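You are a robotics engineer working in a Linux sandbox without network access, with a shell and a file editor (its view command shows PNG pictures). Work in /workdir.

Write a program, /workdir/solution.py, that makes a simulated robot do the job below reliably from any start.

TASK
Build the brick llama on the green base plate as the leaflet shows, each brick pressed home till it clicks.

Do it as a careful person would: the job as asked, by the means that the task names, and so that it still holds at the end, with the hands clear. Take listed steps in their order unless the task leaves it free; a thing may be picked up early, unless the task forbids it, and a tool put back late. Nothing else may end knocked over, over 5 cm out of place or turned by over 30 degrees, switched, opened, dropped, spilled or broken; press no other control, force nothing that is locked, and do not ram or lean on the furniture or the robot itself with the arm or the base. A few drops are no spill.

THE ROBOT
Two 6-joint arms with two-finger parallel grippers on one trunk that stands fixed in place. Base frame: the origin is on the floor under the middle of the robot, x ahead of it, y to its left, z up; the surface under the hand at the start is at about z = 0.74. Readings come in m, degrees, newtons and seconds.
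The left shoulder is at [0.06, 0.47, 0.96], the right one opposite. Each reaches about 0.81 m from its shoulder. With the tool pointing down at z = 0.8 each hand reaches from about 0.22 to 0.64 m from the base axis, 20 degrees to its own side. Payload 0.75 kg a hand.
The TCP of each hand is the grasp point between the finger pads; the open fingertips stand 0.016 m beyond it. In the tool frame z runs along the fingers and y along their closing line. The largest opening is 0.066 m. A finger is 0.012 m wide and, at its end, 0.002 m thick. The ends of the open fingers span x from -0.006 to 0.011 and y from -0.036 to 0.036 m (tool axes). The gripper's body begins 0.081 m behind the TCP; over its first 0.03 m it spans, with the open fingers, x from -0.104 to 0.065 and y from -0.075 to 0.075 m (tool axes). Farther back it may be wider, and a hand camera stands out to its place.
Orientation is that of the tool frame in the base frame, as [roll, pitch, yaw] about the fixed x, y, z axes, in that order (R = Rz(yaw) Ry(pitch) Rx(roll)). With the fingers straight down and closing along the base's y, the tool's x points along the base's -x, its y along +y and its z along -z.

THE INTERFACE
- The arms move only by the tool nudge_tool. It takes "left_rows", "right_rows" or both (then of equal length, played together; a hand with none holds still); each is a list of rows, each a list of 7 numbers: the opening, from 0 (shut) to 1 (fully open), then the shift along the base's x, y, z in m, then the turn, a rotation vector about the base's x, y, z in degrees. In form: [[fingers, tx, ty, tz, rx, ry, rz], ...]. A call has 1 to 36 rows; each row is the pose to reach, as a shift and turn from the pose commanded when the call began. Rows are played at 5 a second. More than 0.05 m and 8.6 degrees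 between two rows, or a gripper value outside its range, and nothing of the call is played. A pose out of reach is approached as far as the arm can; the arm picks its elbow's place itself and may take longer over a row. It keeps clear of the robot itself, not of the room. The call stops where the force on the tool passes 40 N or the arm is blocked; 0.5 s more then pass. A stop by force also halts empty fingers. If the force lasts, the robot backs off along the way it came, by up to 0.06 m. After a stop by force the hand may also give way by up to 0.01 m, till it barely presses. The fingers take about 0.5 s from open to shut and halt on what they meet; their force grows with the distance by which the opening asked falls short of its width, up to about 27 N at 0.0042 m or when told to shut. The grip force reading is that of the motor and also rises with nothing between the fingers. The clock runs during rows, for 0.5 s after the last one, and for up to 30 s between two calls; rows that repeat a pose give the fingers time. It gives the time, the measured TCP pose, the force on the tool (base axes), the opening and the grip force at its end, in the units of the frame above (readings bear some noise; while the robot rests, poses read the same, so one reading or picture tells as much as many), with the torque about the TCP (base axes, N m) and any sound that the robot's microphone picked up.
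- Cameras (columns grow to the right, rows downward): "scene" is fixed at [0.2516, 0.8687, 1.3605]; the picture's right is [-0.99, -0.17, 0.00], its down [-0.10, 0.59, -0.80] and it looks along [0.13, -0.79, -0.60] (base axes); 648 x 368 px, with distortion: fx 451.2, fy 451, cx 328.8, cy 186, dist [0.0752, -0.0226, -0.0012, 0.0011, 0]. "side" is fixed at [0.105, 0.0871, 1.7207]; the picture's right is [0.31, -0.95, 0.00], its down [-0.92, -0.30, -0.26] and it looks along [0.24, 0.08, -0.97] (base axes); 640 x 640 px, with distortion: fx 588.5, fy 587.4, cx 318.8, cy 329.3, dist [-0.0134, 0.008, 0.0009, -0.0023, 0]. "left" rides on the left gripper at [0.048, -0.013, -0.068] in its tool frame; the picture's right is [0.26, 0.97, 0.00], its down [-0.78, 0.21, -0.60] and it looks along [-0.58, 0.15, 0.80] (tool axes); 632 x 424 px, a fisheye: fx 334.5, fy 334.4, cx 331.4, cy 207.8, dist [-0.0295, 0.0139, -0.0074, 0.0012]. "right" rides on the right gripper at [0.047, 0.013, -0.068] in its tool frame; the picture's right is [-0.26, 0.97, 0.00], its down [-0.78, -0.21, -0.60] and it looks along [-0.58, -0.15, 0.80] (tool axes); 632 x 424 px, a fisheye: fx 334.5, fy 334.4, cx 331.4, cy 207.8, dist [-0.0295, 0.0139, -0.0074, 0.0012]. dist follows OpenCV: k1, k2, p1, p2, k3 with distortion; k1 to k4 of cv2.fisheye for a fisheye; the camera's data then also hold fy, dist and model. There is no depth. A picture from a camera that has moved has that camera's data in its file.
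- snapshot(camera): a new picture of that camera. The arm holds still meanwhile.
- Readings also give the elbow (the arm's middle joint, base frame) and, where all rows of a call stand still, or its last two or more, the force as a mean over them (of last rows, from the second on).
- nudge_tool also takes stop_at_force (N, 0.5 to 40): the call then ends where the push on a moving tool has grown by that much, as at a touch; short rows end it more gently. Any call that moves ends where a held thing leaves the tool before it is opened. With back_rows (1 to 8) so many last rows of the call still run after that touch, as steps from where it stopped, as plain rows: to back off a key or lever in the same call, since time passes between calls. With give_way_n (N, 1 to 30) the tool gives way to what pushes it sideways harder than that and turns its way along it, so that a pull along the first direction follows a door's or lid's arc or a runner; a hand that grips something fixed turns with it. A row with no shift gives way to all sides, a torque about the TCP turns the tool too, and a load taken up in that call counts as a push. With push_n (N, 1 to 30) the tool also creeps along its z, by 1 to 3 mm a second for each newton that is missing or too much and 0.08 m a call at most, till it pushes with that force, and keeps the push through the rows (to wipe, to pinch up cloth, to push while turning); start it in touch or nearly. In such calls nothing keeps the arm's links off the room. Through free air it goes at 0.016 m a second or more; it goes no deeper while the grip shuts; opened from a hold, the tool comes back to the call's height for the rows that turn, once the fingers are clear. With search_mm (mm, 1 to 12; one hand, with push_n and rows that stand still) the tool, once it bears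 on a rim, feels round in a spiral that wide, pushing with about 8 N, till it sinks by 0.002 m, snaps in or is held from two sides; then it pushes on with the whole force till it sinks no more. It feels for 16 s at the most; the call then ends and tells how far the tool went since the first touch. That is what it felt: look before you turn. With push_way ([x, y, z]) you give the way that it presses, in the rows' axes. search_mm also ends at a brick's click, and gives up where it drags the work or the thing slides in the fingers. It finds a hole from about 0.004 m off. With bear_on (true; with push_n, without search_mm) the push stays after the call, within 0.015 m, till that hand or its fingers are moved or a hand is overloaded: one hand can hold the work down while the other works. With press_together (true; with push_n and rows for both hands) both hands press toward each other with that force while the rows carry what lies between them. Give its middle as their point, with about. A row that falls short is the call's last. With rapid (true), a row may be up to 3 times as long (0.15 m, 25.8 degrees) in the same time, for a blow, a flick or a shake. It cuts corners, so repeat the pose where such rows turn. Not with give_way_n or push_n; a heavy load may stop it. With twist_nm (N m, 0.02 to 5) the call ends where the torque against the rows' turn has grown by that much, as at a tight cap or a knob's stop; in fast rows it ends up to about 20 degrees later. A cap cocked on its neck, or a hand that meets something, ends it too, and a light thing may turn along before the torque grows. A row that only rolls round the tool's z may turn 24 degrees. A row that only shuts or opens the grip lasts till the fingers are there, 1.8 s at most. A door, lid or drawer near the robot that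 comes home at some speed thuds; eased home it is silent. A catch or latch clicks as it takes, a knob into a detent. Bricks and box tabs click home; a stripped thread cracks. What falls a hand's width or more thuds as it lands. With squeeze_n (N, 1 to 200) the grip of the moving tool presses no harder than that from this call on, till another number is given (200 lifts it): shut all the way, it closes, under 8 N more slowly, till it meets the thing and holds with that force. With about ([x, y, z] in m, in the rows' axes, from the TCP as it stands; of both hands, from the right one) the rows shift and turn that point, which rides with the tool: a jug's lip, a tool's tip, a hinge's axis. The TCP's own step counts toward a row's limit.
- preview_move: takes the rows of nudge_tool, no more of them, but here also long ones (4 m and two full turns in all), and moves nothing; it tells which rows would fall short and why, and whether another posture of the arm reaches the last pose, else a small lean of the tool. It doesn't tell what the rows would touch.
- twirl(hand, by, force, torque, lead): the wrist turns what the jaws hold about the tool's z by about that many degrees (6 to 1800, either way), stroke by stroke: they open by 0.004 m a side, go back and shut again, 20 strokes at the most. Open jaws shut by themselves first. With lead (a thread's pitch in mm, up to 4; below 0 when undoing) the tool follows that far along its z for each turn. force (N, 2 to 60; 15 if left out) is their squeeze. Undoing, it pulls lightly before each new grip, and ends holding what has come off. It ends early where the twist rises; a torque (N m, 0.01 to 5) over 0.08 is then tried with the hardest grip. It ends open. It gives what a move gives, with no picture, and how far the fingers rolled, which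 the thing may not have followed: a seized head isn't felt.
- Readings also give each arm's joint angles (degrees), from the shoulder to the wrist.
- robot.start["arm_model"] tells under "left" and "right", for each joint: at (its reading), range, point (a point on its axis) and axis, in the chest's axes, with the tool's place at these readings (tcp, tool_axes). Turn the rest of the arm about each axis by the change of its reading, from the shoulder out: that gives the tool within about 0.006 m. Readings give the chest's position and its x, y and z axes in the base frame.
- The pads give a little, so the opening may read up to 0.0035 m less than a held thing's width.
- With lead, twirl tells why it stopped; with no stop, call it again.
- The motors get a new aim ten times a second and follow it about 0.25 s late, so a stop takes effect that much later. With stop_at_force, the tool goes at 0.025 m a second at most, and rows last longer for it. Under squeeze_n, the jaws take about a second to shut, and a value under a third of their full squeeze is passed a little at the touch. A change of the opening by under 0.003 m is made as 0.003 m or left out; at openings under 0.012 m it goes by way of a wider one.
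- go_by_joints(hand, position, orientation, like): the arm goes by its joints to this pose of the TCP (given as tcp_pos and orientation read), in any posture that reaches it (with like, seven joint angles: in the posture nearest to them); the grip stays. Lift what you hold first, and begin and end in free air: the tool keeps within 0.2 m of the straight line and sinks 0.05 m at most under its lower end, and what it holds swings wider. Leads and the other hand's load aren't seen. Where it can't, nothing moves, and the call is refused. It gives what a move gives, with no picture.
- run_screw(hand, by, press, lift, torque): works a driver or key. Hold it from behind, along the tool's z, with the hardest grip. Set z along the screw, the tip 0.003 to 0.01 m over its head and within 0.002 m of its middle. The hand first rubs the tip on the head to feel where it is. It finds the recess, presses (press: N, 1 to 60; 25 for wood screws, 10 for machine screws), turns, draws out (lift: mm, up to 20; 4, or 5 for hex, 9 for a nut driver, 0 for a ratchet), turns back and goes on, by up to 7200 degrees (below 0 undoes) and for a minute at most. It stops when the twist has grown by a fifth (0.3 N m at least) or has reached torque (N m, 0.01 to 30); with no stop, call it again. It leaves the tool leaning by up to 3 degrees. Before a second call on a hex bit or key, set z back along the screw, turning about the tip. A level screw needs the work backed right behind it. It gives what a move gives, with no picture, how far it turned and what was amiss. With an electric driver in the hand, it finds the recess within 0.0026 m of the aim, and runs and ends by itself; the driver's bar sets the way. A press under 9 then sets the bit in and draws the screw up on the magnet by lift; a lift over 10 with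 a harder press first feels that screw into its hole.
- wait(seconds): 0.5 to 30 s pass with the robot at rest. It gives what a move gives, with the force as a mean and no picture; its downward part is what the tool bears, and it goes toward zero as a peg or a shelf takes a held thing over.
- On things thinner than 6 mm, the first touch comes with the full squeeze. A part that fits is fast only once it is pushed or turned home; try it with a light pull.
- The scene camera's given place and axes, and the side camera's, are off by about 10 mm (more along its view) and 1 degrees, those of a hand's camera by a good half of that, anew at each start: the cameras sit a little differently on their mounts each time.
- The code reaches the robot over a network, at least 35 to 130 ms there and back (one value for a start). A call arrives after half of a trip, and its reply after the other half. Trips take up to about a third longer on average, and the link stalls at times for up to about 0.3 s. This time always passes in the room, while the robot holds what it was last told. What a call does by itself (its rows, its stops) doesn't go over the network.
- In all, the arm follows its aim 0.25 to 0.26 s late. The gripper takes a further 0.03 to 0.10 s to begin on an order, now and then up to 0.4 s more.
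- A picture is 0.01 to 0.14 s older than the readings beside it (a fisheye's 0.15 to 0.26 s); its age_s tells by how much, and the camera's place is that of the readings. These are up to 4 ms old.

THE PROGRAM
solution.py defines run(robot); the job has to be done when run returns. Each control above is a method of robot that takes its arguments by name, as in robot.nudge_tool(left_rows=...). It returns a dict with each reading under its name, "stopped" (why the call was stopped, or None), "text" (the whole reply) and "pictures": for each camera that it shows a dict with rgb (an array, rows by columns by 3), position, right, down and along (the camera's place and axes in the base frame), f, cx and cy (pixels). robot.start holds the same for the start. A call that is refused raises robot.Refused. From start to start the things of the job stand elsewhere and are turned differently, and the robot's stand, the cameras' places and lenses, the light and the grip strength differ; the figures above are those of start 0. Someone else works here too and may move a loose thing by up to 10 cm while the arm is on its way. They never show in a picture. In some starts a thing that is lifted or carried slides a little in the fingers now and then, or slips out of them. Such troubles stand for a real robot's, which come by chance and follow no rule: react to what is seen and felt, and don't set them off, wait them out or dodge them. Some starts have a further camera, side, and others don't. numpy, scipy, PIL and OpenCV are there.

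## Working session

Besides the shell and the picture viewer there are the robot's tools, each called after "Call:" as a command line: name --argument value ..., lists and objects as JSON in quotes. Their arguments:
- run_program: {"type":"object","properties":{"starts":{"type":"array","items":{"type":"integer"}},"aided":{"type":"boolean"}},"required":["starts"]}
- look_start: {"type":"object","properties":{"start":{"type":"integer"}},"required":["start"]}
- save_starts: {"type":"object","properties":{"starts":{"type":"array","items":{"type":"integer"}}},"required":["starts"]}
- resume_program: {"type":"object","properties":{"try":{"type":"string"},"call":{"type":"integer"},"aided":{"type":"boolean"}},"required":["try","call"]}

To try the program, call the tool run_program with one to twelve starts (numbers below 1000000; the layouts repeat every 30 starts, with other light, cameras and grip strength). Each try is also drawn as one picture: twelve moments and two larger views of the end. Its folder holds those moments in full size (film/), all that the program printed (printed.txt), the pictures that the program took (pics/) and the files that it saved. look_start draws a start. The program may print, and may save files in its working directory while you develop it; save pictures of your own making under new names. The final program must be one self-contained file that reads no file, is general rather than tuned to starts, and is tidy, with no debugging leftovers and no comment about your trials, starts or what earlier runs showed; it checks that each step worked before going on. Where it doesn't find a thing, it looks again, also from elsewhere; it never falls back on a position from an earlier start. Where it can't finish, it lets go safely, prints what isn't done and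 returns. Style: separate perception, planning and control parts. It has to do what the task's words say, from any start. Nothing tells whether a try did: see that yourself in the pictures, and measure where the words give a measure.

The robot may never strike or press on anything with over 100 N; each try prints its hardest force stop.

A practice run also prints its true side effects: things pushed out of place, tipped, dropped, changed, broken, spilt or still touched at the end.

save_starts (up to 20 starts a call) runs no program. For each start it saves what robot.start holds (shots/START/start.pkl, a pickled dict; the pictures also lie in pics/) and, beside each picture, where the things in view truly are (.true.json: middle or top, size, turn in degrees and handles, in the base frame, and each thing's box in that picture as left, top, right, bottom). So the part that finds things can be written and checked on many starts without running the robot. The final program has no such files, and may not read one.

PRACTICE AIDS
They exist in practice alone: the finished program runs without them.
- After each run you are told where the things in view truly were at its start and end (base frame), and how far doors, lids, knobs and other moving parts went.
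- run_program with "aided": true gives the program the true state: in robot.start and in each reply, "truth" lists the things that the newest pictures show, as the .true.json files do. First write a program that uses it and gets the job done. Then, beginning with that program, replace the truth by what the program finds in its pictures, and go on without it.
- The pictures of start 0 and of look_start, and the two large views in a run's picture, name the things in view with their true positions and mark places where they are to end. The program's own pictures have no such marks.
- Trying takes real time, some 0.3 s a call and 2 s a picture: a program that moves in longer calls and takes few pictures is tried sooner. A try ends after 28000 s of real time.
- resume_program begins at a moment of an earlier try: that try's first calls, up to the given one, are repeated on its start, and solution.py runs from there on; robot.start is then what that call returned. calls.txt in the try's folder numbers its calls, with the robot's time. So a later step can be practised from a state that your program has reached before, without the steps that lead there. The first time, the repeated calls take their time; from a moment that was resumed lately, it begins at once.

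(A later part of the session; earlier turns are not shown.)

View /workdir/v/a.png

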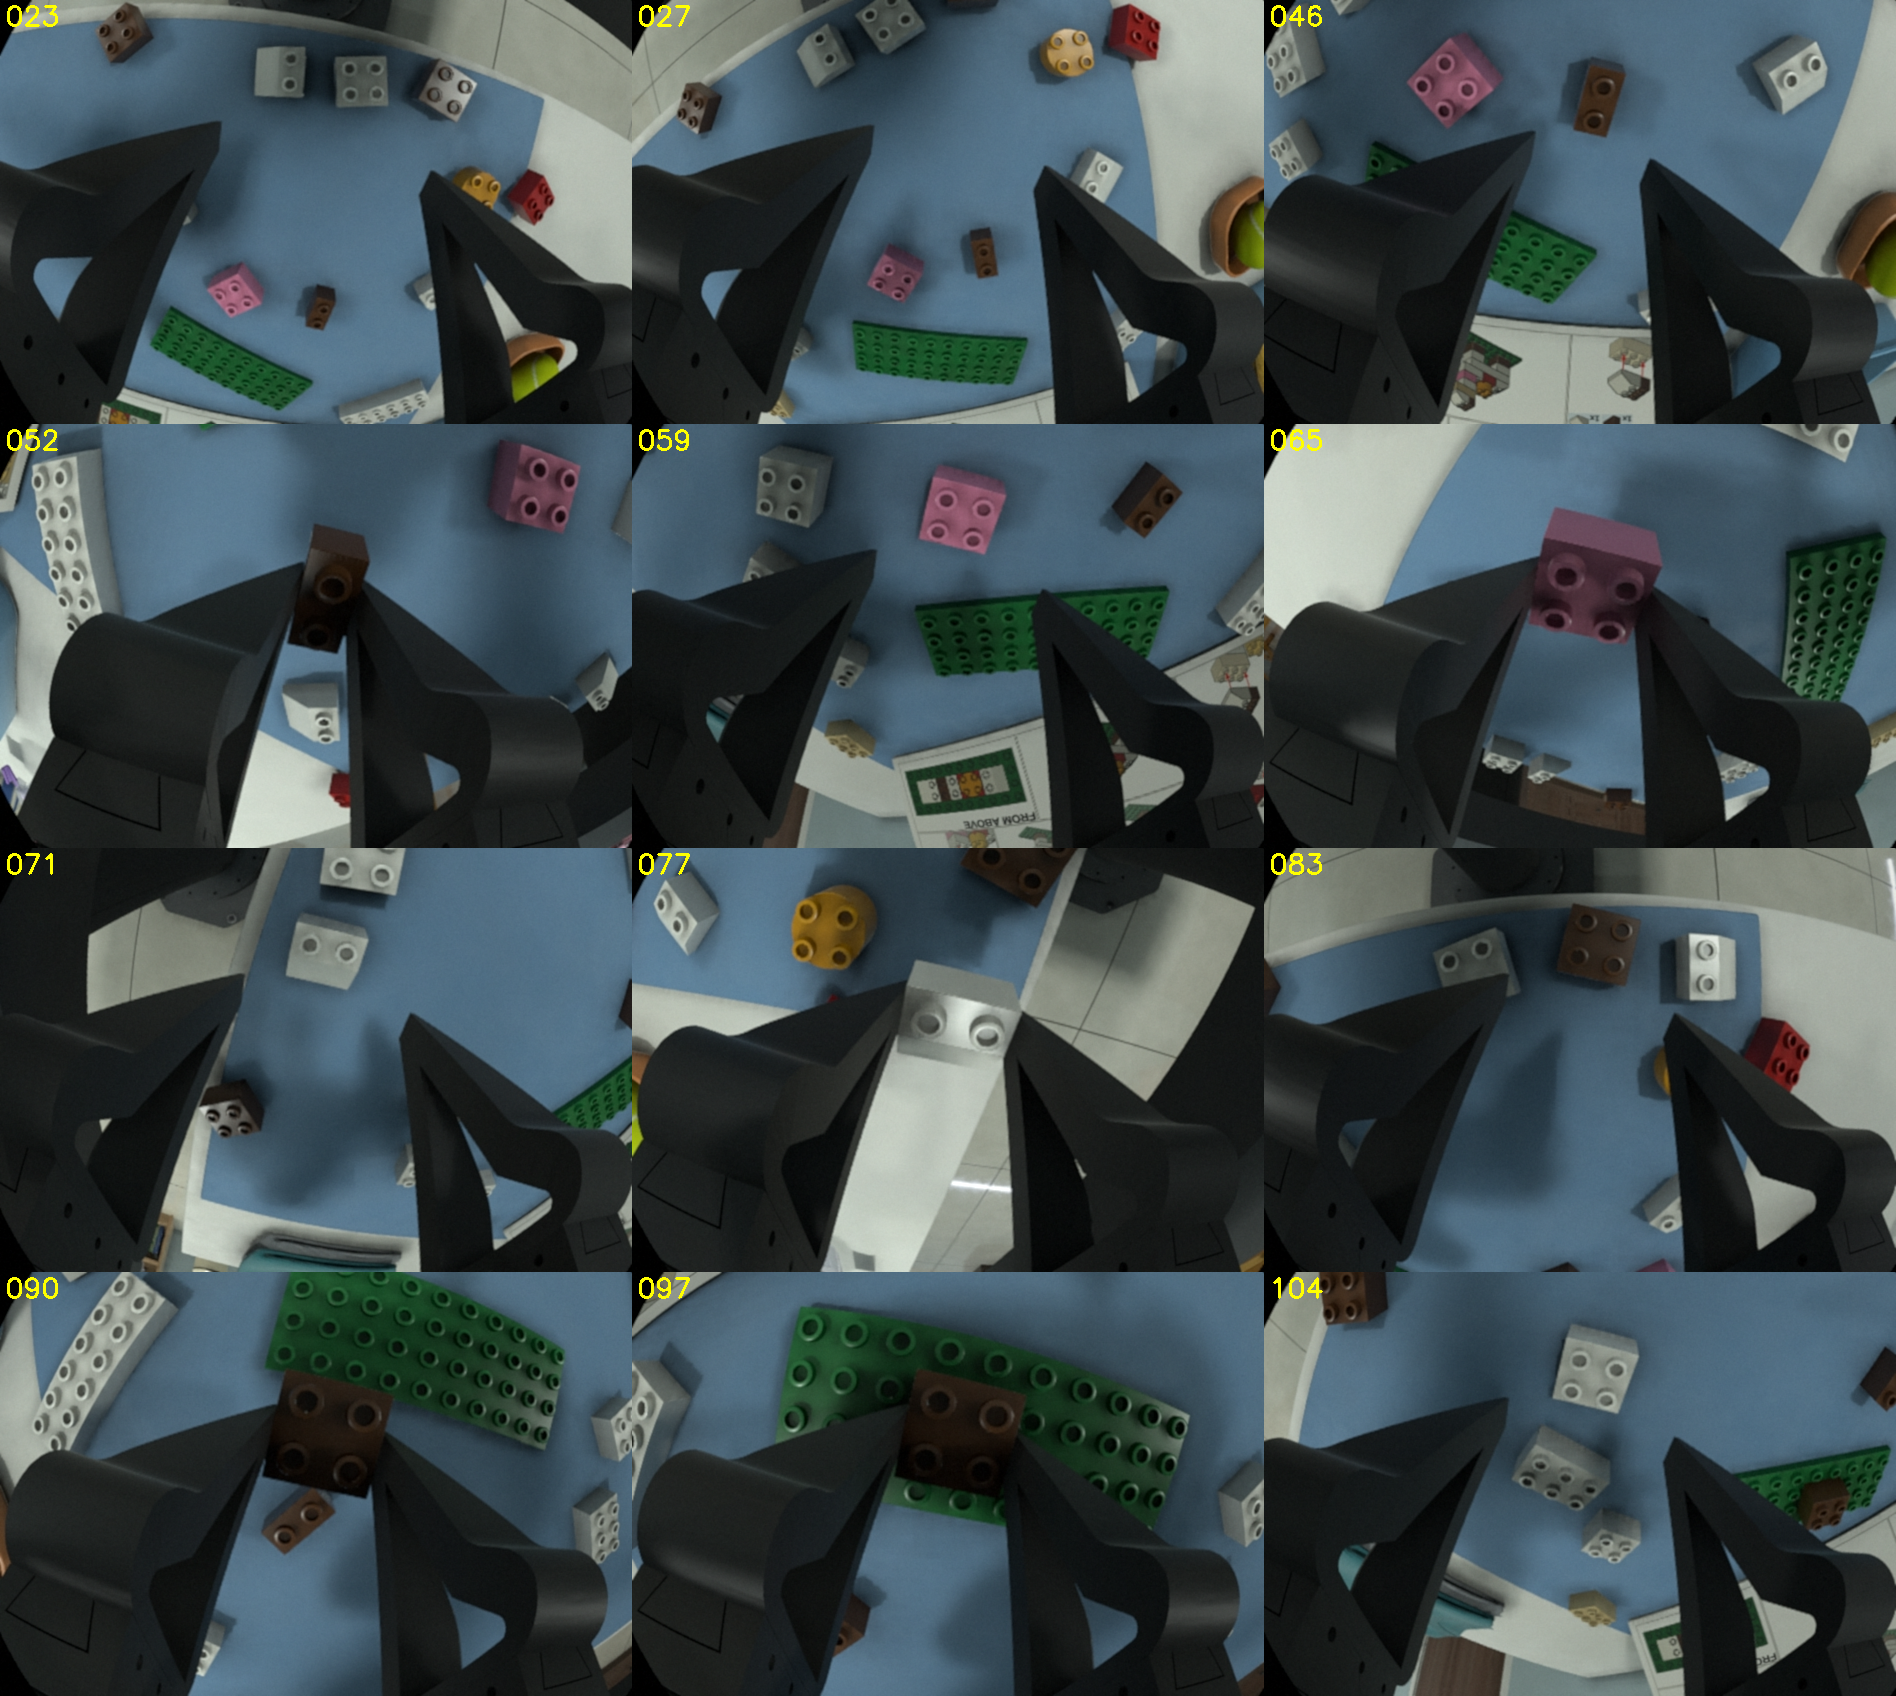

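```bash
cd /workdir && cat src/f_scene.py
```

```text
# ----- The scene -----

# Heights to keep above where cloth, or something bulkier, lies beside the play board.
CLOTH_Z = 0.784
BULKY_Z = 0.820


def board_planes(points):
    """Upright planes round points that are given by x and y."""
    return np.insert(hull_planes(points), 2, 0, axis=1)


class Scene:
    """What is known of the table: the loose bricks, the plate with what is built on it, the board, the leaflet."""

    CELL = 4 * MM

    def __init__(self):
        self.loose = []
        self.built = []
        self.plate = None
        self.plate_seen = False
        self.board = board_planes(grid(*AREA.T))
        self.leaflet_x = 0.62
        self.heights = np.full((1, 1), BULKY_Z)

    @property
    def to_do(self):
        return LLAMA[len(self.built):]

    def missing(self):
        """The kinds of brick of which fewer are known, and not merely guessed, than are still needed."""
        return list(Counter(step.kind for step in self.to_do) - Counter(t.kind for t in self.loose if t.evidence))

    def model(self, built=None):
        """The plate and the bricks on it, as shapes with their poses."""
        parts = [] if self.plate is None else model_parts(self.built if built is None else built)
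        return [(shape, self.plate @ place) for shape, place in parts]

    def on_board(self, points, margin):
        return outside(points * [1, 1, 0], self.board) < -margin

    def height_under(self, points):
        """How high the things beside the board may stand under these points."""
        cells = np.clip(((points[:, :2] - AREA[0]) / self.CELL).astype(int), 0, np.array(self.heights.shape) - 1)
        return self.heights[tuple(cells.T)]

    def map_table(self, pictures):
        """Finds the blue board, the leaflet's foot where the board passes out of sight, and bulky bystanders."""
        xs, ys = (np.arange(low, high + 0.05, self.CELL) for low, high in AREA.T)
        cells = grid(xs, ys, [BOARD_Z])
        seen, blue, bulky, cloth = np.zeros((4, len(cells)), bool)
        for picture in pictures:
            rgb = sample(picture.image, picture.project(cells))
            clear = picture.shows(cells) & (norm(cells - picture.eye[:3, 3]) < 0.45)
            blue |= clear & (norm(hue_of(rgb) - picture.cast) < 0.14)
            colours = picture.colours(rgb)
            bulky |= clear & np.isin(colours, ("board", "yellow", "green"))
            cloth |= clear & (colours == "teal")
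            seen |= clear

        def blobs(mask, size):
            return cv2.morphologyEx(mask.reshape(len(xs), -1).astype(np.uint8), cv2.MORPH_OPEN, np.ones((size, size)))

        count, labels = cv2.connectedComponents(blobs(blue, 3), connectivity=4)
        if count < 2:
            return
        board = labels == 1 + np.bincount(labels.ravel())[1:].argmax()
        columns = board[:, board.sum(0) > 0.5 * board.sum(0).max()]
        self.leaflet_x = xs[-1] - np.median(columns[::-1].argmax(0)) * self.CELL
        front = cells[board.ravel() & (cells[:, 0] < self.leaflet_x), :2]
        self.board = board_planes(front)
        beside = ~self.on_board(cells, -20 * MM) & (cells[:, 0] < self.leaflet_x)
        high = cv2.dilate(blobs(bulky & beside, 8), np.ones((9, 9)))
        low = cv2.dilate(blobs((cloth | ~seen) & beside, 6), np.ones((19, 19))) & beside.reshape(high.shape)
        self.heights = np.select([high > 0, low > 0], [BULKY_Z, CLOTH_Z], BOARD_Z)

    def gap_to_model(self, thing):
        """How far the inside of a brick is from the plate and the llama; negative where they would overlap."""
        filling = apply(thing.place, thing.kind.shape.filling)
        gaps = [outside(apply(inv(place), filling), shape.planes).min() for shape, place in self.model()]
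        return min(gaps, default=1)

    def lies_on_model(self, thing):
        return thing.middle[2] > BOARD_Z + 10 * MM + PLATE_HEIGHT / 2 and self.gap_to_model(thing) < 10 * MM

    def plausible(self, thing):
        """Whether a finding is clear enough, and lies where a thing can lie."""
        like_the_table = thing.kind.colour == "white" and not thing.upright and not self.on_board(thing.middle, 0)
        needed = 0.6 if like_the_table else 0.4
        return (thing.quality > needed and thing.evidence > 18 and thing.view > 0.12 and thing.middle[2] > TABLE_Z
                and AREA[0, 0] < thing.middle[0] < self.leaflet_x and self.gap_to_model(thing) > -1 * MM)

    def masked(self, picture):
        """The picture with the plate and the bricks on it counted as in the way."""
        return picture.behind(shape.planes @ inv(place) for shape, place in self.model())

    def learn(self, picture, found):
        """Takes in and gives back the bricks of a picture; drops known ones that it plainly shows to be gone."""
        for old in list(self.loose):
            filling = apply(old.place, old.kind.shape.filling)
            others = [t.planes for t in self.loose if not t.overlaps(old)]
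            if picture.shows(filling).mean() > 0.5 and norm(old.middle - picture.eye[:3, 3]) < 0.3:
                again = refined(picture, fitted(picture, old.kind, old.place))
                found = found + [again]
                if again.quality < 0.4 and again.view > 0.4:
                    found += find_things(picture, [old.kind], old.middle, 0.03 + old.kind.shape.half[0])
                if again.quality < 0.2 and again.view > 0.4 and picture.behind(others).shows(filling).mean() > 0.7:
                    self.loose.remove(old)
        new = apart(filter(self.plausible, found), lambda thing: thing.evidence)
        self.loose = apart(new + self.loose, lambda t: t.evidence * t.view * (1 if t in new else 0.7))
        return new

    def look_over(self, picture, centre, radius, fallen=()):
        """Learns the bricks in a square of the table; the kinds under fallen may lie on a side or on the llama."""
        kinds = list({step.kind: None for step in self.to_do})
        found = find_things(self.masked(picture), kinds, centre, radius, fallen)
        if fallen and self.plate_seen and norm(self.plate[:2, 3] - centre[:2]) < radius + 0.05:
            found += self.strays(picture, fallen)
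        return self.learn(self.masked(picture), found)

    def strays(self, picture, kinds):
        """Bricks of these kinds that have come down on the plate or on the llama."""
        model, found = fit_model(picture, self.built, self.plate), []
        for layer in range(self.built[-1].layer + 2 if self.built else 1):
            floor = self.plate[2, 3] + PLATE_HEIGHT + STUD_HEIGHT + layer * BRICK_HEIGHT
            found += find_things(self.masked(picture), kinds, self.plate[:3, 3], 0.11, kinds, floor)
        return [thing for thing in found if self.lies_on_model(thing) and not covers(picture, thing, model)]

    def locate_plate(self, pictures, guesses):
        """Finds the plate near one of the guesses; tells whether it did."""
        fit = find_model(pictures, self.built, guesses)
        if fit.quality() > 0.4 and fit.evidence() > 30:
            self.plate, self.plate_seen = fit.place, True
            return True
        return False

    def track_plate(self, picture):
        """Follows the plate in a close picture; tells whether it is still there. A mere glimpse counts for little."""
        outline = model_outline(self.built)
        glimpse = len(picture.visible(outline, self.plate).points) < 100
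        if glimpse:
            fit = fit_outline([(picture, outline)], self.plate, spread(0.7, 0.5, 0.2, 0.4), (3, 2, 2))
        else:
            fit = fit_model(picture, self.built, self.plate)
        if fit.quality() > 0.35:
            self.plate = fit.place
        return glimpse or fit.quality() > 0.35

    def search_plate(self, picture):
        """Looks for the plate all over a picture; tells whether it was found."""
        overhead = Overhead(picture, np.maximum(picture.eye[:2, 3] - 0.25, AREA[0]),
                            np.minimum(picture.eye[:2, 3] + 0.25, AREA[1]), BOARD_Z)
        green = overhead.clear & (picture.colours(overhead.image) == PLATE.colour)
        green[int((self.leaflet_x - overhead.low[0]) / MM):] = False
        if green.sum() < 1500:
            return False
        middle = overhead.low + np.median(np.argwhere(green), 0) * MM
        matches = overhead.search(PLATE.shape, middle, 60 * MM)[:2]
        return self.locate_plate([picture], [place @ turn for _, place in matches for turn in PLATE.shape.alike()])

    def absent(self, picture):
        """The steps whose bricks a picture of the llama ought to show and does not."""
        fit = find_model([picture], self.built, [self.plate])
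        parts = [fit.seen.owners == number + 1 for number in range(len(self.built))]
        return [step for step, part in zip(self.built, parts) if part.sum() > 30 and fit.quality(part) < 0.2]
```

```bash
cd /workdir && cat src/g_plan.py
```

```text
# =============================================================================
# Planning
# =============================================================================

LEAFLET_SLOPE = 60 * DEG
TRUNK_X = 0.165             # no part of a hand comes nearer to the robot's trunk
TIP_HEIGHT = 8.5 * MM       # of the fingertips over the foot of a brick, clear of the studs beside it
WIDEST_GRASP = 50 * MM
PICK_HOVER = 60 * MM
PLACE_HOVER = 40 * MM
ON_SEAT = 7 * MM            # a brick this near to its seat is resting on its studs
PICK_SLACK = 1 * MM         # reach to spare for taking a brick
PRESS_SLACK = 14 * MM       # reach to spare for pressing one home
LEANS = np.array([0, 8, -8, 16, -16, 24, -24, 30, -30, 35, -35, 40, -40, 44, 48]) * DEG


class Room:
    """What the hand has to keep off: the trunk, the table, the leaflet, bricks and what stands beside the board."""

    def __init__(self, scene, without=(), built=None, model=True, spare=0.0):
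        self.scene = scene
        parts = [(thing.kind.shape, thing.place, 0) for thing in scene.loose if thing not in without]
        parts += [(shape, place, spare) for shape, place in scene.model(built) if model]
        self.frames = np.array([inv(place @ pose(shape.box.mean(0))) for shape, place, _ in parts]).reshape(-1, 4, 4)
        self.halves = np.array([np.ptp(shape.box, axis=0) / 2 + more for shape, _, more in parts]).reshape(-1, 1, 3)

    def distance(self, points):
        """How far points are from the nearest brick or the leaflet."""
        beyond = abs(apply(self.frames, points)) - self.halves
        bricks = (norm(np.maximum(beyond, 0)) + np.minimum(beyond.max(-1), 0)).min(0, initial=1)
        leaflet = (points - [self.scene.leaflet_x, 0, BOARD_Z]) @ [-np.sin(LEAFLET_SLOPE), 0, np.cos(LEAFLET_SLOPE)]
        return np.minimum(bricks, leaflet)

    def clearance(self, kinematics, tool, gap, load=None):
        """The room left around the hand, the forearm and the points of a load, given in the tool frame."""
        local, margins = hand_points(round(gap, 3))
        forearm = np.linspace(kinematics.wrist(tool), kinematics.elbow(kinematics.angles(tool)), 10)
        points, margins = np.r_[apply(tool, local), forearm], np.r_[margins, np.full(10, 0.05)]
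        ground = np.where(self.scene.on_board(points, -3 * MM), BOARD_Z, TABLE_Z)
        floor = np.where(margins > 5 * MM, self.scene.height_under(points), ground)
        room = (np.minimum(self.distance(points), points[:, 2] - floor) - margins).min()
        room = min(room, points[:-10, 0].min() - TRUNK_X)
        if load is not None:
            carried = apply(tool, load)
            room = min(room, self.distance(carried).min(), carried[:, 2].min() - BOARD_Z)
        return room

    def opening(self, kinematics, tools, width):
        """The widest of some finger gaps round a brick that keeps the hand clear at these poses, or None."""
        for side, needed in ((10, 6), (7, 4), (5, 2.5), (3.5, 1.5)):
            gap = min(width + 2 * side * MM, FULL_GAP)
            if all(self.clearance(kinematics, tool, gap) > needed * MM for tool in tools):
                return gap
        return None

    def route(self, kinematics, start, goal, gap, load=None):
        """Joint angles from one tool pose to another, over the lowest of some heights that is clear."""
        def lifted(tool, z):
            high = raised(tool, max(z - tool[2, 3], 0))
            inward = unit((kinematics.shoulder - kinematics.wrist(high)) * [1, 1, 0])
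            while kinematics.slack(high) < 0:
                high = shifted(high, 5 * MM * inward)
            return high

        needed = min(22 * MM, *(self.clearance(kinematics, end, gap, load) - 3 * MM for end in (start, goal)))
        best = -np.inf, None
        for z in (0, *np.arange(0.82, 1.04, 0.03)):
            over = [kinematics.angles(lifted(end, z)) for end in (start, goal)]
            legs = [kinematics.line(start, kinematics.tool(over[0])), kinematics.arc(*over),
                    kinematics.line(kinematics.tool(over[1]), goal)]
            rooms = [min(self.clearance(kinematics, kinematics.tool(a), gap, load) for a in leg) for leg in legs]
            room = min(rooms[0] - needed, rooms[1] - 22 * MM, rooms[2] - needed)
            if room > best[0] + 1 * MM:
                best = room, np.r_[legs[0], legs[0][-1:], legs[1], legs[1][-1:], legs[2]]
            if room > 0:
                break
        return best[1]


@dataclass(eq=False)
class Grasp:
    """The tool's pose in a brick's frame while it holds the brick, and that at which its fingers close.

    The two differ in a grasp askew, where the pads turn the brick; the fingers then have to span more than its width.
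    """

    tool: np.ndarray
    approach: np.ndarray
    width: float
    span: float
    lean: float

    def held(self, tool, place):
        """The pose in the tool frame of a brick that lay at a place, once the pads have centred it between them."""
        miss = difference(tool, place @ self.approach) * [1, 0, 1, 0, 1, 0]
        return pose(miss[:3], miss[3:]) @ inv(self.tool)


def grasp_at(point, heading, lean, width, skew=0.0, frame=np.eye(4)):
    """A grasp with the lower corner of the fingertips at the height of the point, and the pads centred over it."""
    tools = []
    for axes in (tool_axes(heading, lean), tool_axes(heading + skew, lean)):
        tip = point + 4.5 * MM * (abs(np.sin(lean)) * UP + axes[:, 2] * [1, 1, 0])
        tools.append(inv(frame) @ pose(tip - axes @ FINGERTIP, axes))
    return Grasp(*tools, width, width / np.cos(skew) + 16 * MM * abs(np.tan(skew)), lean)


@lru_cache
def grasps_of(shape, held_at=0.0, widest=33 * MM):
    """The grasps of an upright brick, that many studs along its length from its middle."""
    point = np.array([held_at * PITCH, 0, TIP_HEIGHT])
    quarters = (0, 2) if held_at else range(4)
    ways = [(quarter * np.pi / 2, 2 * shape.half[1 - quarter % 2]) for quarter in quarters]
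    return [grasp_at(point, heading, lean, width) for heading, width in ways for lean in LEANS if width < widest]


@lru_cache
def lifting_grasps(shape):
    """The grasps that are good for carrying an upright brick."""
    off_middle = min(round(shape.half[0] / PITCH - 1, 1), 1.5)
    places = [-0.3] if shape.form == "slope" else sorted({0, -off_middle, off_middle})
    return [grasp for held_at in places for grasp in grasps_of(shape, held_at, WIDEST_GRASP)]


@lru_cache
def fetching_grasps(shape):
    """Grasps askew or near an end, which only serve to fetch an upright brick from the limit of the reach."""
    leans, height = [*LEANS[abs(LEANS) > 20 * DEG], 52 * DEG], 10 * MM * UP
    if shape.form == "round":
        return [grasp_at(height, heading, lean, 2 * shape.half[0])
                for heading, lean in grid(np.arange(24) * 15 * DEG, leans)]
    grasps = []
    for quarter, skew, lean in grid(range(4), np.array([0, 15, -15, 30, -30, 42, -42]) * DEG, leans):
        along, across = np.roll(shape.half, int(quarter))
        spare = max(along - 7.5 * MM - 17 * MM * abs(np.tan(skew)), 0)
        point = rot((0, 0, quarter * np.pi / 2))[:, 0] * -spare * np.sign(lean) + height
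        if shape.form == "slope":
            point = np.array([0, 0, 2.5]) * MM if quarter % 2 else np.array([-4.8, 0, 5]) * MM
        grasp = grasp_at(point, quarter * np.pi / 2, lean, 2 * across, skew)
        if abs(np.tan(skew)) < 0.75 * along / across and grasp.span < FULL_GAP - 7 * MM:
            grasps.append(grasp)
    return grasps


def fallen_grasps(brick, skews=(0,)):
    """The grasps of a fallen brick across its upright faces."""
    shape, axes, tilt = brick.kind.shape, brick.place[:3, :3], tilt_of(brick.place)
    lines = [axes[:, 0], axes[:, 1]] if tilt > 160 * DEG else [unit(np.cross(axes[:, 2], UP))]
    if tilt < 105 * DEG:
        lines.append(axes[:, 2])
    point = apply(brick.place, shape.box.mean(0) - [5 * MM * (shape.form == "slope"), 0, 0]) - 3 * MM * UP
    point[2] = max(point[2], BOARD_Z + 3 * MM)
    for line in lines:
        width = np.ptp(shape.solid @ axes.T @ line)
        for sign, lean, skew in grid([1, -1], LEANS, skews) if width < WIDEST_GRASP else ():
            heading = np.arctan2(sign * line[1], sign * line[0]) - np.pi / 2
            yield grasp_at(point, heading, lean, width, skew, brick.place)


def turnovers(brick):
    """Ways to roll a fallen brick toward upright, as (grasp, the brick's turn when it is let go).

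    The hand swings about its closing line. The long brick, which it cannot span, is tipped sideways off its flank.
    """
    shape, axes = brick.kind.shape, brick.place[:3, :3]
    for grasp in fallen_grasps(brick):
        closing_line = (brick.place @ grasp.tool)[:3, 1]
        hand, margins = hand_points(round(grasp.width + 7 * MM, 3))
        if abs(closing_line @ axes[:, 2]) > 0.9 and 2 * shape.half[0] > WIDEST_GRASP:
            axis, rolls = unit(np.cross(axes[:, 2], UP)), [49]
        else:
            axis, rolls = closing_line * np.sign(grasp.lean), [66, 78, 90] * bool(abs(grasp.lean) > 20 * DEG)
        for roll in rolls:
            turn, short = (rot(axis * angle * DEG) @ axes for angle in (roll, roll - 6))
            heights = apply(shape.resting(turn) @ grasp.tool, hand)[:, 2] - margins
            if heights.min() > 1.5 * MM and tilt_of(shape.settled(pose(turn=short))) < tilt_of(axes) - 45 * DEG:
                yield grasp, turn


def shiftings(brick):
    """Ways to carry a fallen brick as it lies, in the form of turnovers."""
    return ((grasp, brick.place[:3, :3]) for grasp in fallen_grasps(brick, np.array([0, 15, -15, 28, -28]) * DEG))


def backed(tool, distance):
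    return tool @ pose(-distance * UP)


def hovering(tool):
    """The pose from which a hand looks at what it is about to grasp: back along its fingers, and not too flat."""
    excess = max(np.pi - tilt_of(tool) - 42 * DEG, 0)
    return backed(pose(tool[:3, 3], rot(excess * unit(np.cross(UP, tool[:3, 2]))) @ tool[:3, :3]), PICK_HOVER)


def strain(kinematics, tools, least):
    """The cost of working near the end of the reach; infinite with less than the least slack."""
    slack = kinematics.slack(tools)
    return np.where(slack < least, np.inf, (np.maximum(least + 30 * MM - slack, 0) / (20 * MM)) ** 2)


def lean_cost(grasp, pressing):
    return (grasp.lean / ((14 if pressing else 32) * DEG)) ** 2


def lifting_cost(grasp):
    return lean_cost(grasp, False) + grasp.width / 0.05 + (grasp.span - grasp.width) / 0.01


def promising(costs, count=300):
    """Indices of finite costs from the least upward, skipping more and more of them."""
    order = np.argsort(costs, None)[:np.isfinite(costs).sum()]
    ranks = np.unique(np.geomspace(1, len(order), count).astype(int)) - 1 if len(order) else []
    return zip(*np.unravel_index(order[ranks], costs.shape))


@dataclass(eq=False)
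class Move:
    """One hand takes a brick from a place to a goal: onto the llama as a step, or elsewhere on the board.

    Without a loose brick, the hand carries the plate by the brick of the step.
    """

    side: str
    brick: Thing
    place: np.ndarray
    grasp: Grasp
    goal: np.ndarray
    step: Step = None
    cost: float = 0.0

    @property
    def approach(self):
        return self.place @ self.grasp.approach


class Planner:
    """Chooses what to do next from what is known of the scene."""

    def __init__(self, scene, arms):
        self.scene, self.arms = scene, arms
        self.site = None
        self.failures = []

    def wariness(self, side, tool):
        """A cost for doing again what has just failed."""
        return 3 * sum(side == other and near(tool, failed, 0.02, 0.3) for other, failed in self.failures)

    def can_pick(self, side, room, place, grasp):
        kinematics, tool = self.arms[side], place @ grasp.approach
        poses = [tool, backed(tool, 15 * MM), hovering(tool)]
        return (all(kinematics.reaches(p, PICK_SLACK) for p in (*poses, raised(tool, PLACE_HOVER)))
                and room.opening(kinematics, poses, grasp.span) is not None)

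    def can_place(self, side, room, tool, width, slack=PICK_SLACK):
        kinematics, poses = self.arms[side], [tool, raised(tool, 12 * MM), raised(tool, PLACE_HOVER)]
        return all(kinematics.reaches(p, slack) for p in poses) and room.opening(kinematics, poses, width) is not None

    def effort(self, side, tool, slack):
        """The cost of a tool pose, by the stretch of the arm and the roll of the wrist."""
        kinematics = self.arms[side]
        return float(strain(kinematics, tool, slack)) + 0.4 * (kinematics.angles(tool)[5] / (120 * DEG)) ** 2

    def ways_to_press(self, step, plate):
        """The better hands and grasps for pressing the brick of a step home, as (cost, side, grasp)."""
        stand = copy.copy(self.scene)
        stand.plate = plate
        room = Room(stand, without=stand.loose, built=LLAMA[:LLAMA.index(step)])
        ways = []
        for side in self.arms:
            for grasp in grasps_of(step.kind.shape, step.held_at):
                tool = plate @ step.place @ grasp.tool
                if abs(grasp.lean) < 33 * DEG and self.can_place(side, room, tool, grasp.width, PRESS_SLACK):
                    cost = self.effort(side, tool, PRESS_SLACK) + lean_cost(grasp, True) + self.wariness(side, tool)
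                    ways.append((cost, side, grasp))
        least = min((way[0] for way in ways), default=0)
        return [way for way in ways if way[0] < least + 2.5]

    def ways_to_pick(self, brick, room, options, turns=None):
        """Of options (cost, side, grasp), the moves that can pick the brick up, the cheapest first."""
        moves = []
        for cost, side, grasp in options:
            for turn in turns or brick.kind.shape.alike():
                tool = brick.place @ turn @ grasp.approach
                if self.arms[side].slack(tool) > PICK_SLACK:
                    total = cost + self.effort(side, tool, PICK_SLACK) + self.wariness(side, tool)
                    moves.append(Move(side, brick, brick.place @ turn, grasp, None, cost=total))
        moves.sort(key=lambda move: move.cost)
        return (move for move in moves if self.can_pick(move.side, room, move.place, move.grasp))

    def ways_to_lift(self, brick, room, sorts=(lifting_grasps, fetching_grasps)):
        """The moves that can lift an upright brick with the first of these sorts of grasp that allows any."""
        shape = brick.kind.shape
        for grasps in sorts:
            options = [(lifting_cost(grasp) + norm(apply(grasp.tool, FINGERTIP)[:2]) / 0.02, side, grasp)
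                       for grasp in grasps(shape) for side in self.arms]
            moves = self.ways_to_pick(brick, room, options, shape.alike()[:1])
            for first in moves:
                return chain([first], moves)
        return []

    def spots(self, shape, room, reserved):
        """Poses on the board with free room around a brick, and the cost of each."""
        points = grid(np.arange(0.26, 0.58, 0.015), np.arange(-0.3, 0.45, 0.015), [BOARD_Z])
        yaws = np.arange(12) * np.pi / 6
        poses = flat_poses(np.concatenate([np.c_[points, np.full(len(points), yaw)] for yaw in yaws]))
        poses = poses[self.scene.on_board(apply(poses, shape.box), 12 * MM).all(1)]
        edge = apply(poses, box_skin([*np.c_[-shape.half, shape.half], (5 * MM, 5 * MM)], 17 * MM)[::2])
        free = room.distance(edge.reshape(-1, 3)).reshape(len(poses), -1).min(1)
        if reserved is not None:
            free = np.minimum(free, (abs(apply(inv(reserved), edge)[..., :2]) - PLATE.shape.half).max(-1).min(1))
        return poses[free > 16 * MM], np.maximum(45 * MM - free[free > 16 * MM], 0) / (15 * MM)

    def stage(self, brick, step, lifts):
        """A move that lays a brick on a free spot from which, in its turn, one hand can press it home."""
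        room, later_room = Room(self.scene, [brick]), self.room_at(step, [brick], 12 * MM)
        poses, costs = self.spots(brick.kind.shape, room, None if step is LLAMA[0] else self.site)
        presses = self.ways_to_press(step, later_room.scene.plate)
        if not (lifts and presses and len(poses)):
            return None
        costs += norm(poses[:, :3, 3] - brick.middle) / 0.3
        costs += np.min([cost + strain(self.arms[side], poses @ turn @ grasp.tool, PICK_SLACK + 8 * MM)
                         for cost, side, grasp in presses for turn in brick.kind.shape.alike()], 0)
        carries = [lift.cost + strain(self.arms[lift.side], poses @ lift.grasp.tool, PICK_SLACK + 3 * MM)
                   for lift in lifts]
        for k, n in promising(costs + carries):
            lift, goal = lifts[k], poses[n]
            if (self.can_place(lift.side, room, goal @ lift.grasp.tool, lift.grasp.width)
                    and any(self.ways_to_pick(Thing(brick.kind, goal), later_room, presses))):
                return replace(lift, goal=goal)
        return None

    def free_goals(self, side, grasp, shape, rest, origin, room):
        """Free poses on the board, in the attitude rest, at which a hand can let a brick go; the nearest first."""
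        poses, costs = self.spots(shape, room, self.site)
        poses, costs = poses @ rest, costs + 2 * ~self.scene.on_board(poses[:, :3, 3], 80 * MM)
        costs += norm(poses[:, :3, 3] - origin) / 0.1 + strain(self.arms[side], poses @ grasp.tool, PICK_SLACK + 3 * MM)
        return (poses[n] for n in promising(costs, 100)
                if self.can_place(side, room, poses[n] @ grasp.tool, grasp.width))

    def ways_to_handle(self, brick, room, ways, slack=PICK_SLACK):
        """Of ways (grasp, turn) with a fallen brick, those that a hand can take, as (side, grasp, turn)."""
        options = [(self.effort(side, brick.place @ grasp.approach, slack) + lifting_cost(grasp) + 8 * tilt_of(turn)
                    + self.wariness(side, brick.place @ grasp.approach), side, grasp, turn)
                   for grasp, turn in ways for side in self.arms]
        return ((side, grasp, turn) for cost, side, grasp, turn in sorted(options, key=lambda option: option[0])
                if cost < np.inf and self.can_pick(side, room, brick.place, grasp))

    def can_take(self, brick, room):
        if brick.upright:
            return any(self.ways_to_lift(brick, room))
        return any(self.ways_to_handle(brick, room, shiftings(brick)))

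    def lies_handy(self, brick, room):
        """Whether a brick could be lifted or, if it is not upright, turned over with reach to spare."""
        if brick.upright:
            return any(self.ways_to_lift(brick, room))
        return any(self.ways_to_handle(brick, room, turnovers(brick), 20 * MM))

    def turn_over(self, brick):
        """A move that rolls a fallen brick toward upright or, failing that, lays it where this can be done."""
        shape, room = brick.kind.shape, Room(self.scene, [brick])
        for ways in (turnovers, shiftings):
            for side, grasp, turn in islice(self.ways_to_handle(brick, room, ways(brick)), 10):
                for goal in self.free_goals(side, grasp, shape, shape.resting(turn), brick.middle, room):
                    if self.lies_handy(Thing(brick.kind, shape.settled(goal)), room):
                        return Move(side, brick, brick.place, grasp, goal)
        return None

    def room_at(self, step, without, spare):
        """The room as it will be when a step's turn has come, with so much to spare round the llama."""
        later = copy.copy(self.scene)
        later.built = LLAMA[:LLAMA.index(step)]
        later.plate = self.site if self.site is not None and later.built else later.plate
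        return Room(later, without, spare=spare)

    def awkwardness(self, plates):
        """For a stack of plate poses, the cost of the hardest step that is left."""
        def easiest(step):
            seats = plates @ raised(step.place, 0.02)
            return np.min([lean_cost(grasp, True) + strain(arm, seats @ grasp.tool, PRESS_SLACK)
                           for arm in self.arms.values() for grasp in grasps_of(step.kind.shape, step.held_at)
                           if abs(grasp.lean) < 20 * DEG], 0)

        return np.max([easiest(step) for step in self.scene.to_do], 0)

    def in_the_way(self, plates, brick):
        """For a stack of plate poses, whether the brick lies too near to the plate."""
        points = apply(brick.place, brick.kind.shape.filling) - plates[:, None, :3, 3]
        return (abs(points @ plates[:, :3, :2]) - PLATE.shape.half).max(-1).min(-1) < 16 * MM

    def sites(self):
        """Poses to which the plate could be carried, first those where building is easy and few bricks lie."""
        yaws = np.arange(24) * np.pi / 12
        plates = flat_poses(grid(np.arange(0.28, 0.52, 0.015), np.arange(-0.2, 0.4, 0.015), [BOARD_Z], yaws))
        plates = plates[self.scene.on_board(apply(plates, PLATE.shape.box), 10 * MM).all(1)]
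        centre = np.mean([brick.middle for brick in self.scene.loose], 0)
        costs = 3 * self.awkwardness(plates) + sum(self.in_the_way(plates, brick) for brick in self.scene.loose)
        costs += norm(plates[:, :3, 3] - centre) / 0.15
        for site in (plates[n] for n in promising(costs)):
            if self.carry_plate(site) and all(self.can_take(b, Room(self.scene, [b])) for b in self.blockers(site)):
                yield site

    def blockers(self, site):
        return [brick for brick in self.scene.loose if self.in_the_way(site[None], brick)[0]]

    def make_way(self, brick):
        """A move that carries the llama away from a brick from which it keeps the hands."""
        scene = self.scene
        if not scene.built or self.can_take(brick, Room(scene, [brick])) or scene.lies_on_model(brick):
            return None
        later = copy.copy(scene)
        for later.plate in islice(self.sites(), 150):
            if not self.blockers(later.plate) and self.can_take(brick, Room(later, [brick], spare=12 * MM)):
                return self.carry_plate(later.plate)
        return None

    def carry_plate(self, site):
        """A move that takes the plate by one of its top bricks to the site, once that is clear."""
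        built, room = self.scene.built or LLAMA[:1], Room(self.scene, self.blockers(site), model=False)
        tops = [s for s in built if not any(o.layer > s.layer and abs(o.middle - s.middle) < 2 for o in built)]
        for step in sorted(tops, key=lambda s: abs(s.middle - 5)):
            around = Room(self.scene, built=[other for other in built if other is not step])
            place = self.scene.plate @ step.place
            options = [(lean_cost(grasp, False) + self.effort(side, place @ grasp.tool, PICK_SLACK), side, grasp)
                       for side in self.arms for grasp in grasps_of(step.kind.shape, step.held_at)]
            for cost, side, grasp in sorted(options, key=lambda option: option[0]):
                if (cost < np.inf and self.can_place(side, room, site @ step.place @ grasp.tool, grasp.width)
                        and self.can_pick(side, around, place, grasp)):
                    return Move(side, None, place, grasp, site @ step.place, step)
        return None

    def assignment(self):
        """A loose brick for each step that is left, as far as there are any; the best known and nearest first."""
        counts, chosen = Counter(step.kind for step in self.scene.to_do), {}
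        for kind, count in counts.items():
            bricks = sorted((t for t in self.scene.loose if t.kind == kind), key=lambda t: -t.evidence * t.view)[:count]
            bricks.sort(key=lambda t: min(norm(t.middle - arm.shoulder) for arm in self.arms.values()))
            chosen.update(zip((step for step in self.scene.to_do if step.kind == kind), bricks))
        return {step: chosen[step] for step in self.scene.to_do if step in chosen}

    def put_aside(self, step, bricks, unblock=True):
        """A move that stages the brick of a step or, first, a brick that is in the hand's way there."""
        brick = bricks[step]
        lifts = self.ways_to_lift(brick, Room(self.scene, [brick]))
        move = self.stage(brick, step, list(islice(lifts, 12)))
        if move or not unblock:
            return move
        for lift in islice(self.ways_to_lift(brick, Room(self.scene, bricks.values())), 6):
            for other in bricks:
                alone = Room(self.scene, [t for t in self.scene.loose if t is not bricks[other]])
                if other is not step and not self.can_pick(lift.side, alone, lift.place, lift.grasp):
                    move = self.put_aside(other, bricks, unblock=False)
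                    if move:
                        return move
        return None

    def build_step(self, step, bricks):
        """A move that adds a step's brick to the llama or, where no one grasp does for that, stages it."""
        presses = self.ways_to_press(step, self.scene.plate)
        for brick in sorted((b for b in bricks.values() if b.kind == step.kind), key=lambda b: b is not bricks[step]):
            for move in self.ways_to_pick(brick, Room(self.scene, [brick]), presses):
                return replace(move, step=step, goal=self.scene.plate @ step.place)
        return self.put_aside(step, bricks)

    def press_in_place(self, step):
        """A move that presses a brick home where it has dropped onto its seat."""
        scene, seat = self.scene, self.scene.plate @ step.place
        for brick in (brick for brick in scene.loose if brick.kind == step.kind):
            place = step.kind.shape.turned_like(brick.place, seat)
            if near(place, seat, ON_SEAT, 10 * DEG):
                presses = self.ways_to_press(step, scene.plate)
                for move in self.ways_to_pick(brick, Room(scene, [brick]), presses, [inv(brick.place) @ place]):
                    return replace(move, step=step, goal=seat)
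        return None

    def face_plate(self):
        """Turns the llama's nose to the handier end of the bare plate."""
        plates = self.scene.plate @ np.array(PLATE.shape.alike())
        first = [min((way[0] for way in self.ways_to_press(LLAMA[0], plate)), default=50) for plate in plates]
        self.scene.plate = plates[np.argmin(3 * np.minimum(self.awkwardness(plates), 2) + first)]

    def moves(self):
        """The moves that are called for, the most urgent first; None stands for one that cannot be made."""
        scene, bricks = self.scene, self.assignment()
        yield self.press_in_place(scene.to_do[0])
        yield from (self.turn_over(brick) for brick in bricks.values() if not brick.upright)
        yield from (self.put_aside(step, bricks) for step in bricks if scene.lies_on_model(bricks[step]))
        if not scene.built:
            self.face_plate()
        if self.awkwardness(scene.plate[None])[0] < (2 if len(scene.built) < 2 else 4):
            self.site = None
        elif self.site is None or not self.carry_plate(self.site):
            self.site = next(self.sites(), None)
        for step in list(bricks)[1:]:
            used = [bricks[earlier] for earlier in bricks if LLAMA.index(earlier) <= LLAMA.index(step)]
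            if not any(self.ways_to_lift(bricks[step], self.room_at(step, used, 6 * MM), [lifting_grasps])):
                yield self.put_aside(step, bricks)
        if self.site is not None and scene.built:
            blockers = self.blockers(self.site)
            in_the_way = [step for step in bricks if bricks[step] in blockers]
            yield from (self.put_aside(step, bricks) for step in in_the_way)
            if not in_the_way:
                yield self.carry_plate(self.site)
        if scene.to_do[0] in bricks:
            yield self.build_step(scene.to_do[0], bricks)
            yield self.make_way(bricks[scene.to_do[0]])

    def next_move(self):
        return next(filter(None, self.moves()), None)
```

```bash
cd /workdir && cat src/h_arm.py
```

```text
# =============================================================================
# Control
# =============================================================================

class Mishap(Exception):
    """Something did not go as planned; the scene has to be looked at again."""


class Ear:
    """Counts the clicks that the robot hears, and by them and the pops how many of the bricks are fast."""

    def __init__(self):
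        self.clicks = self.fast = 0

    def listen(self, reply):
        heard = " ".join(re.findall("heard: (.*)", reply["text"]))
        self.clicks += heard.count("click")
        self.fast += heard.count("click") - heard.count("pop")


def sag(angles):
    """How far the arm's weight pulls each joint beyond its motor's aim."""
    upper, fore = np.cos(angles[1]), np.cos(angles[1] + angles[2])
    return np.array([0, 0.96 * upper + 0.87 * fore, 0.3 * fore, 0, 0, 0]) * DEG


def slop(angles):
    """How far friction keeps each joint behind while it turns."""
    return np.array([0.12, 0.32, 0.34, 0.14, 0.12, 0.16]) * DEG + sag(angles) * [0, 0.58, 0, 0, 0, 0]


class Arm:
    """One arm with its camera. It moves to true poses in spite of its joints' sag, slop and offsets."""

    # For each joint: the least turn that counts as one, the best turn with which to run into a goal, the wind-up
    # that gives no torque yet, and the torque in N m for each radian beyond that.
    STILL = np.array([0.02, 0.03, 0.03, 0.08, 0.05, 0.1]) * DEG
    RUN_IN = np.array([0.5, 0.7, 0.7, 1.0, 1.0, 1.0]) * DEG
    DEAD_ZONE = np.array([0, 0.8, 0.2, 0, 0, 0]) * DEG
    STIFFNESS = np.array([5.3, 4.3, 9.0, 2.0, 2.0, 2.0]) / DEG

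    def __init__(self, robot, side, ear):
        self.robot, self.side, self.ear = robot, side, ear
        self.kinematics = Kinematics(robot.start, side)
        self.read(robot.start)
        self.first_picture = robot.start["pictures"][side]
        self.nominal = inv(self.kinematics.tool(self.angles)) @ camera_pose(self.first_picture)
        self.eye = Eye(self.kinematics, self.nominal)
        self.aim = self.angles - 0.75 * sag(self.angles)
        self.landings = 0
        self.opening = FULL_GAP

    def read(self, reply):
        turn = Rotation.from_euler("xyz", reply[f"{self.side}_orientation"], degrees=True).as_matrix()
        self.angles = self.kinematics.angles(pose(reply[f"{self.side}_tcp_pos"], turn))
        self.gap = reply[f"{self.side}_finger_gap"]
        self.force = np.array(reply[f"{self.side}_ft_force"])
        self.reply = reply

    def call(self, control, **arguments):
        reply = control(**arguments)
        self.ear.listen(reply)
        return reply

    @property
    def tool(self):
        return self.eye.tool(self.angles)

    def snapshot(self):
        return self.call(self.robot.snapshot, camera=self.side)["pictures"][self.side]

    def picture(self, data, angles, gap):
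        tool = self.eye.tool(angles)
        return Picture(data, self.eye.camera(angles), [solid @ inv(tool) for solid in finger_solids(gap)])

    def look(self):
        return self.picture(self.snapshot(), self.angles, self.gap)

    def foresee(self, tool):
        """A stand-in for a picture from that tool pose, which tells what would be in sight."""
        return self.picture(self.first_picture, self.kinematics.angles(tool) - self.eye.offsets, self.gap)

    def play(self, aims):
        """Sends the motors' aims through these joint angles."""
        before = previous = self.kinematics.tool(self.aim)
        poses = []
        for a, b in zip([self.aim, *aims], aims):
            goal = self.kinematics.tool(b)
            count = strides(previous, goal, 0.045, 8 * DEG)
            poses += [self.kinematics.tool(a + (b - a) * (k + 1) / count) for k in range(count)]
            previous = goal
        for first in range(0, len(poses), 36):
            batch = poses[first:first + 36]
            self.send([[self.opening / FULL_GAP, *(p - before)[:3, 3], *rotvec(p[:3, :3] @ before[:3, :3].T) / DEG]
                       for p in batch], batch[-1])
            before = batch[-1]
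        self.aim = aims[-1]

    def send(self, rows, goal):
        """Plays rows that end at the goal. If the arm stops or falls short, its aim is taken from its readings."""
        try:
            self.read(self.call(self.robot.nudge_tool, **{f"{self.side}_rows": rows}))
        except self.robot.Refused as refusal:
            trouble = str(refusal)
        else:
            trouble = self.reply["stopped"]
            if "out of reach" in self.reply["text"]:
                self.landings = 0
                if strides(goal, self.kinematics.tool(self.angles - sag(self.angles)), 15 * MM, 3 * DEG) > 1:
                    trouble = trouble or "the pose is out of reach"
        if trouble:
            self.aim, self.landings = self.angles - 0.5 * sag(self.angles), 0
            raise Mishap(f"the {self.side} arm did not get there: {trouble}")

    def lead(self, path):
        """Motor aims for a path of true joint angles: each joint is led by its slop, taken up before it turns."""
        aims, here = [], self.angles
        side = np.clip((self.aim + sag(here) - here) / slop(here), -1, 1)
        for goal in np.array(path) - self.eye.offsets:
            moves = abs(goal - here) > self.STILL
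            new_side = np.where(moves, np.sign(goal - here), side)
            if (abs(new_side - side) > 1)[1:3].any():
                aims.append(here - sag(here) + new_side * slop(here))
            here, side = np.where(moves, goal, here), new_side
            aims.append(here - sag(here) + side * slop(here))
        return aims

    def follow(self, path, ease=(0.45, 0.15, 0, 0)):
        """Moves through true joint angles, slowing toward the last."""
        before = path[-2] if len(path) > 1 else self.angles + self.eye.offsets
        self.play(self.lead([*path[:-1], *(path[-1] + share * (before - path[-1]) for share in ease)]))

    def straight(self, goal):
        self.follow(self.kinematics.line(self.tool, goal, 0.015))

    def land(self, goal, origin, touching=False):
        """Comes to the goal from the shift origin, with a slight turn that keeps every joint sliding to the end.

        In free air, what is left to go then tells where the motors truly aim.
        """
        angles = self.kinematics.angles(goal)
        turns = grid(*[np.array([-1.2, -0.7, -0.35, 0.35, 0.7, 1.2]) * DEG] * 3)
        runs = np.c_[np.tile(-origin, (len(turns), 1)), turns] @ np.linalg.inv(self.kinematics.jacobian(angles)).T
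        unfit = (np.log(abs(runs) / self.RUN_IN + 1e-9) ** 2).sum(1) + 100 * (runs[:, 1] < 0)
        run = runs[unfit.argmin()]
        path = self.kinematics.line(self.tool, self.kinematics.tool(angles - run), 0.012)
        self.follow([*path, path[-1], angles], (1, 0.9, 0.7, 0.45, 0.2, 0, 0))
        if not touching:
            self.landings += 1
            gain = max(1 / self.landings, 0.4)
            credible = gain * 15 * MM / max(norm((self.tool - goal)[:3, 3]), gain * 15 * MM)
            self.aim = self.aim + gain * credible * (self.angles + self.eye.offsets - angles)

    def find_aim(self):
        """Lands where it stands, in free air, to learn afresh where the motors aim."""
        self.landings = 0
        with suppress(Mishap):
            self.land(self.tool, 8 * MM * UP)

    def grip(self, opening, rows=3):
        self.opening = min(opening, FULL_GAP)
        self.play([self.aim] * rows)

    def press(self, force, point):
        """Winds each joint up by just what makes the tool bear with that force on that point."""
        wrench = np.r_[force, np.cross(point - self.tool[:3, 3], force)]
        torques = wrench @ self.kinematics.jacobian(self.angles + self.eye.offsets)
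        aim = self.angles - sag(self.angles) + torques / self.STIFFNESS + self.DEAD_ZONE * np.sign(torques)
        with suppress(Mishap):
            self.play([*np.linspace(self.aim, aim, 6)[1:], aim, aim])

    def relax(self):
        """Takes all the wind-up out of the joints, without moving them."""
        aim = self.angles - sag(self.angles)
        self.play([*np.linspace(self.aim, aim, 3)[1:], aim])
```

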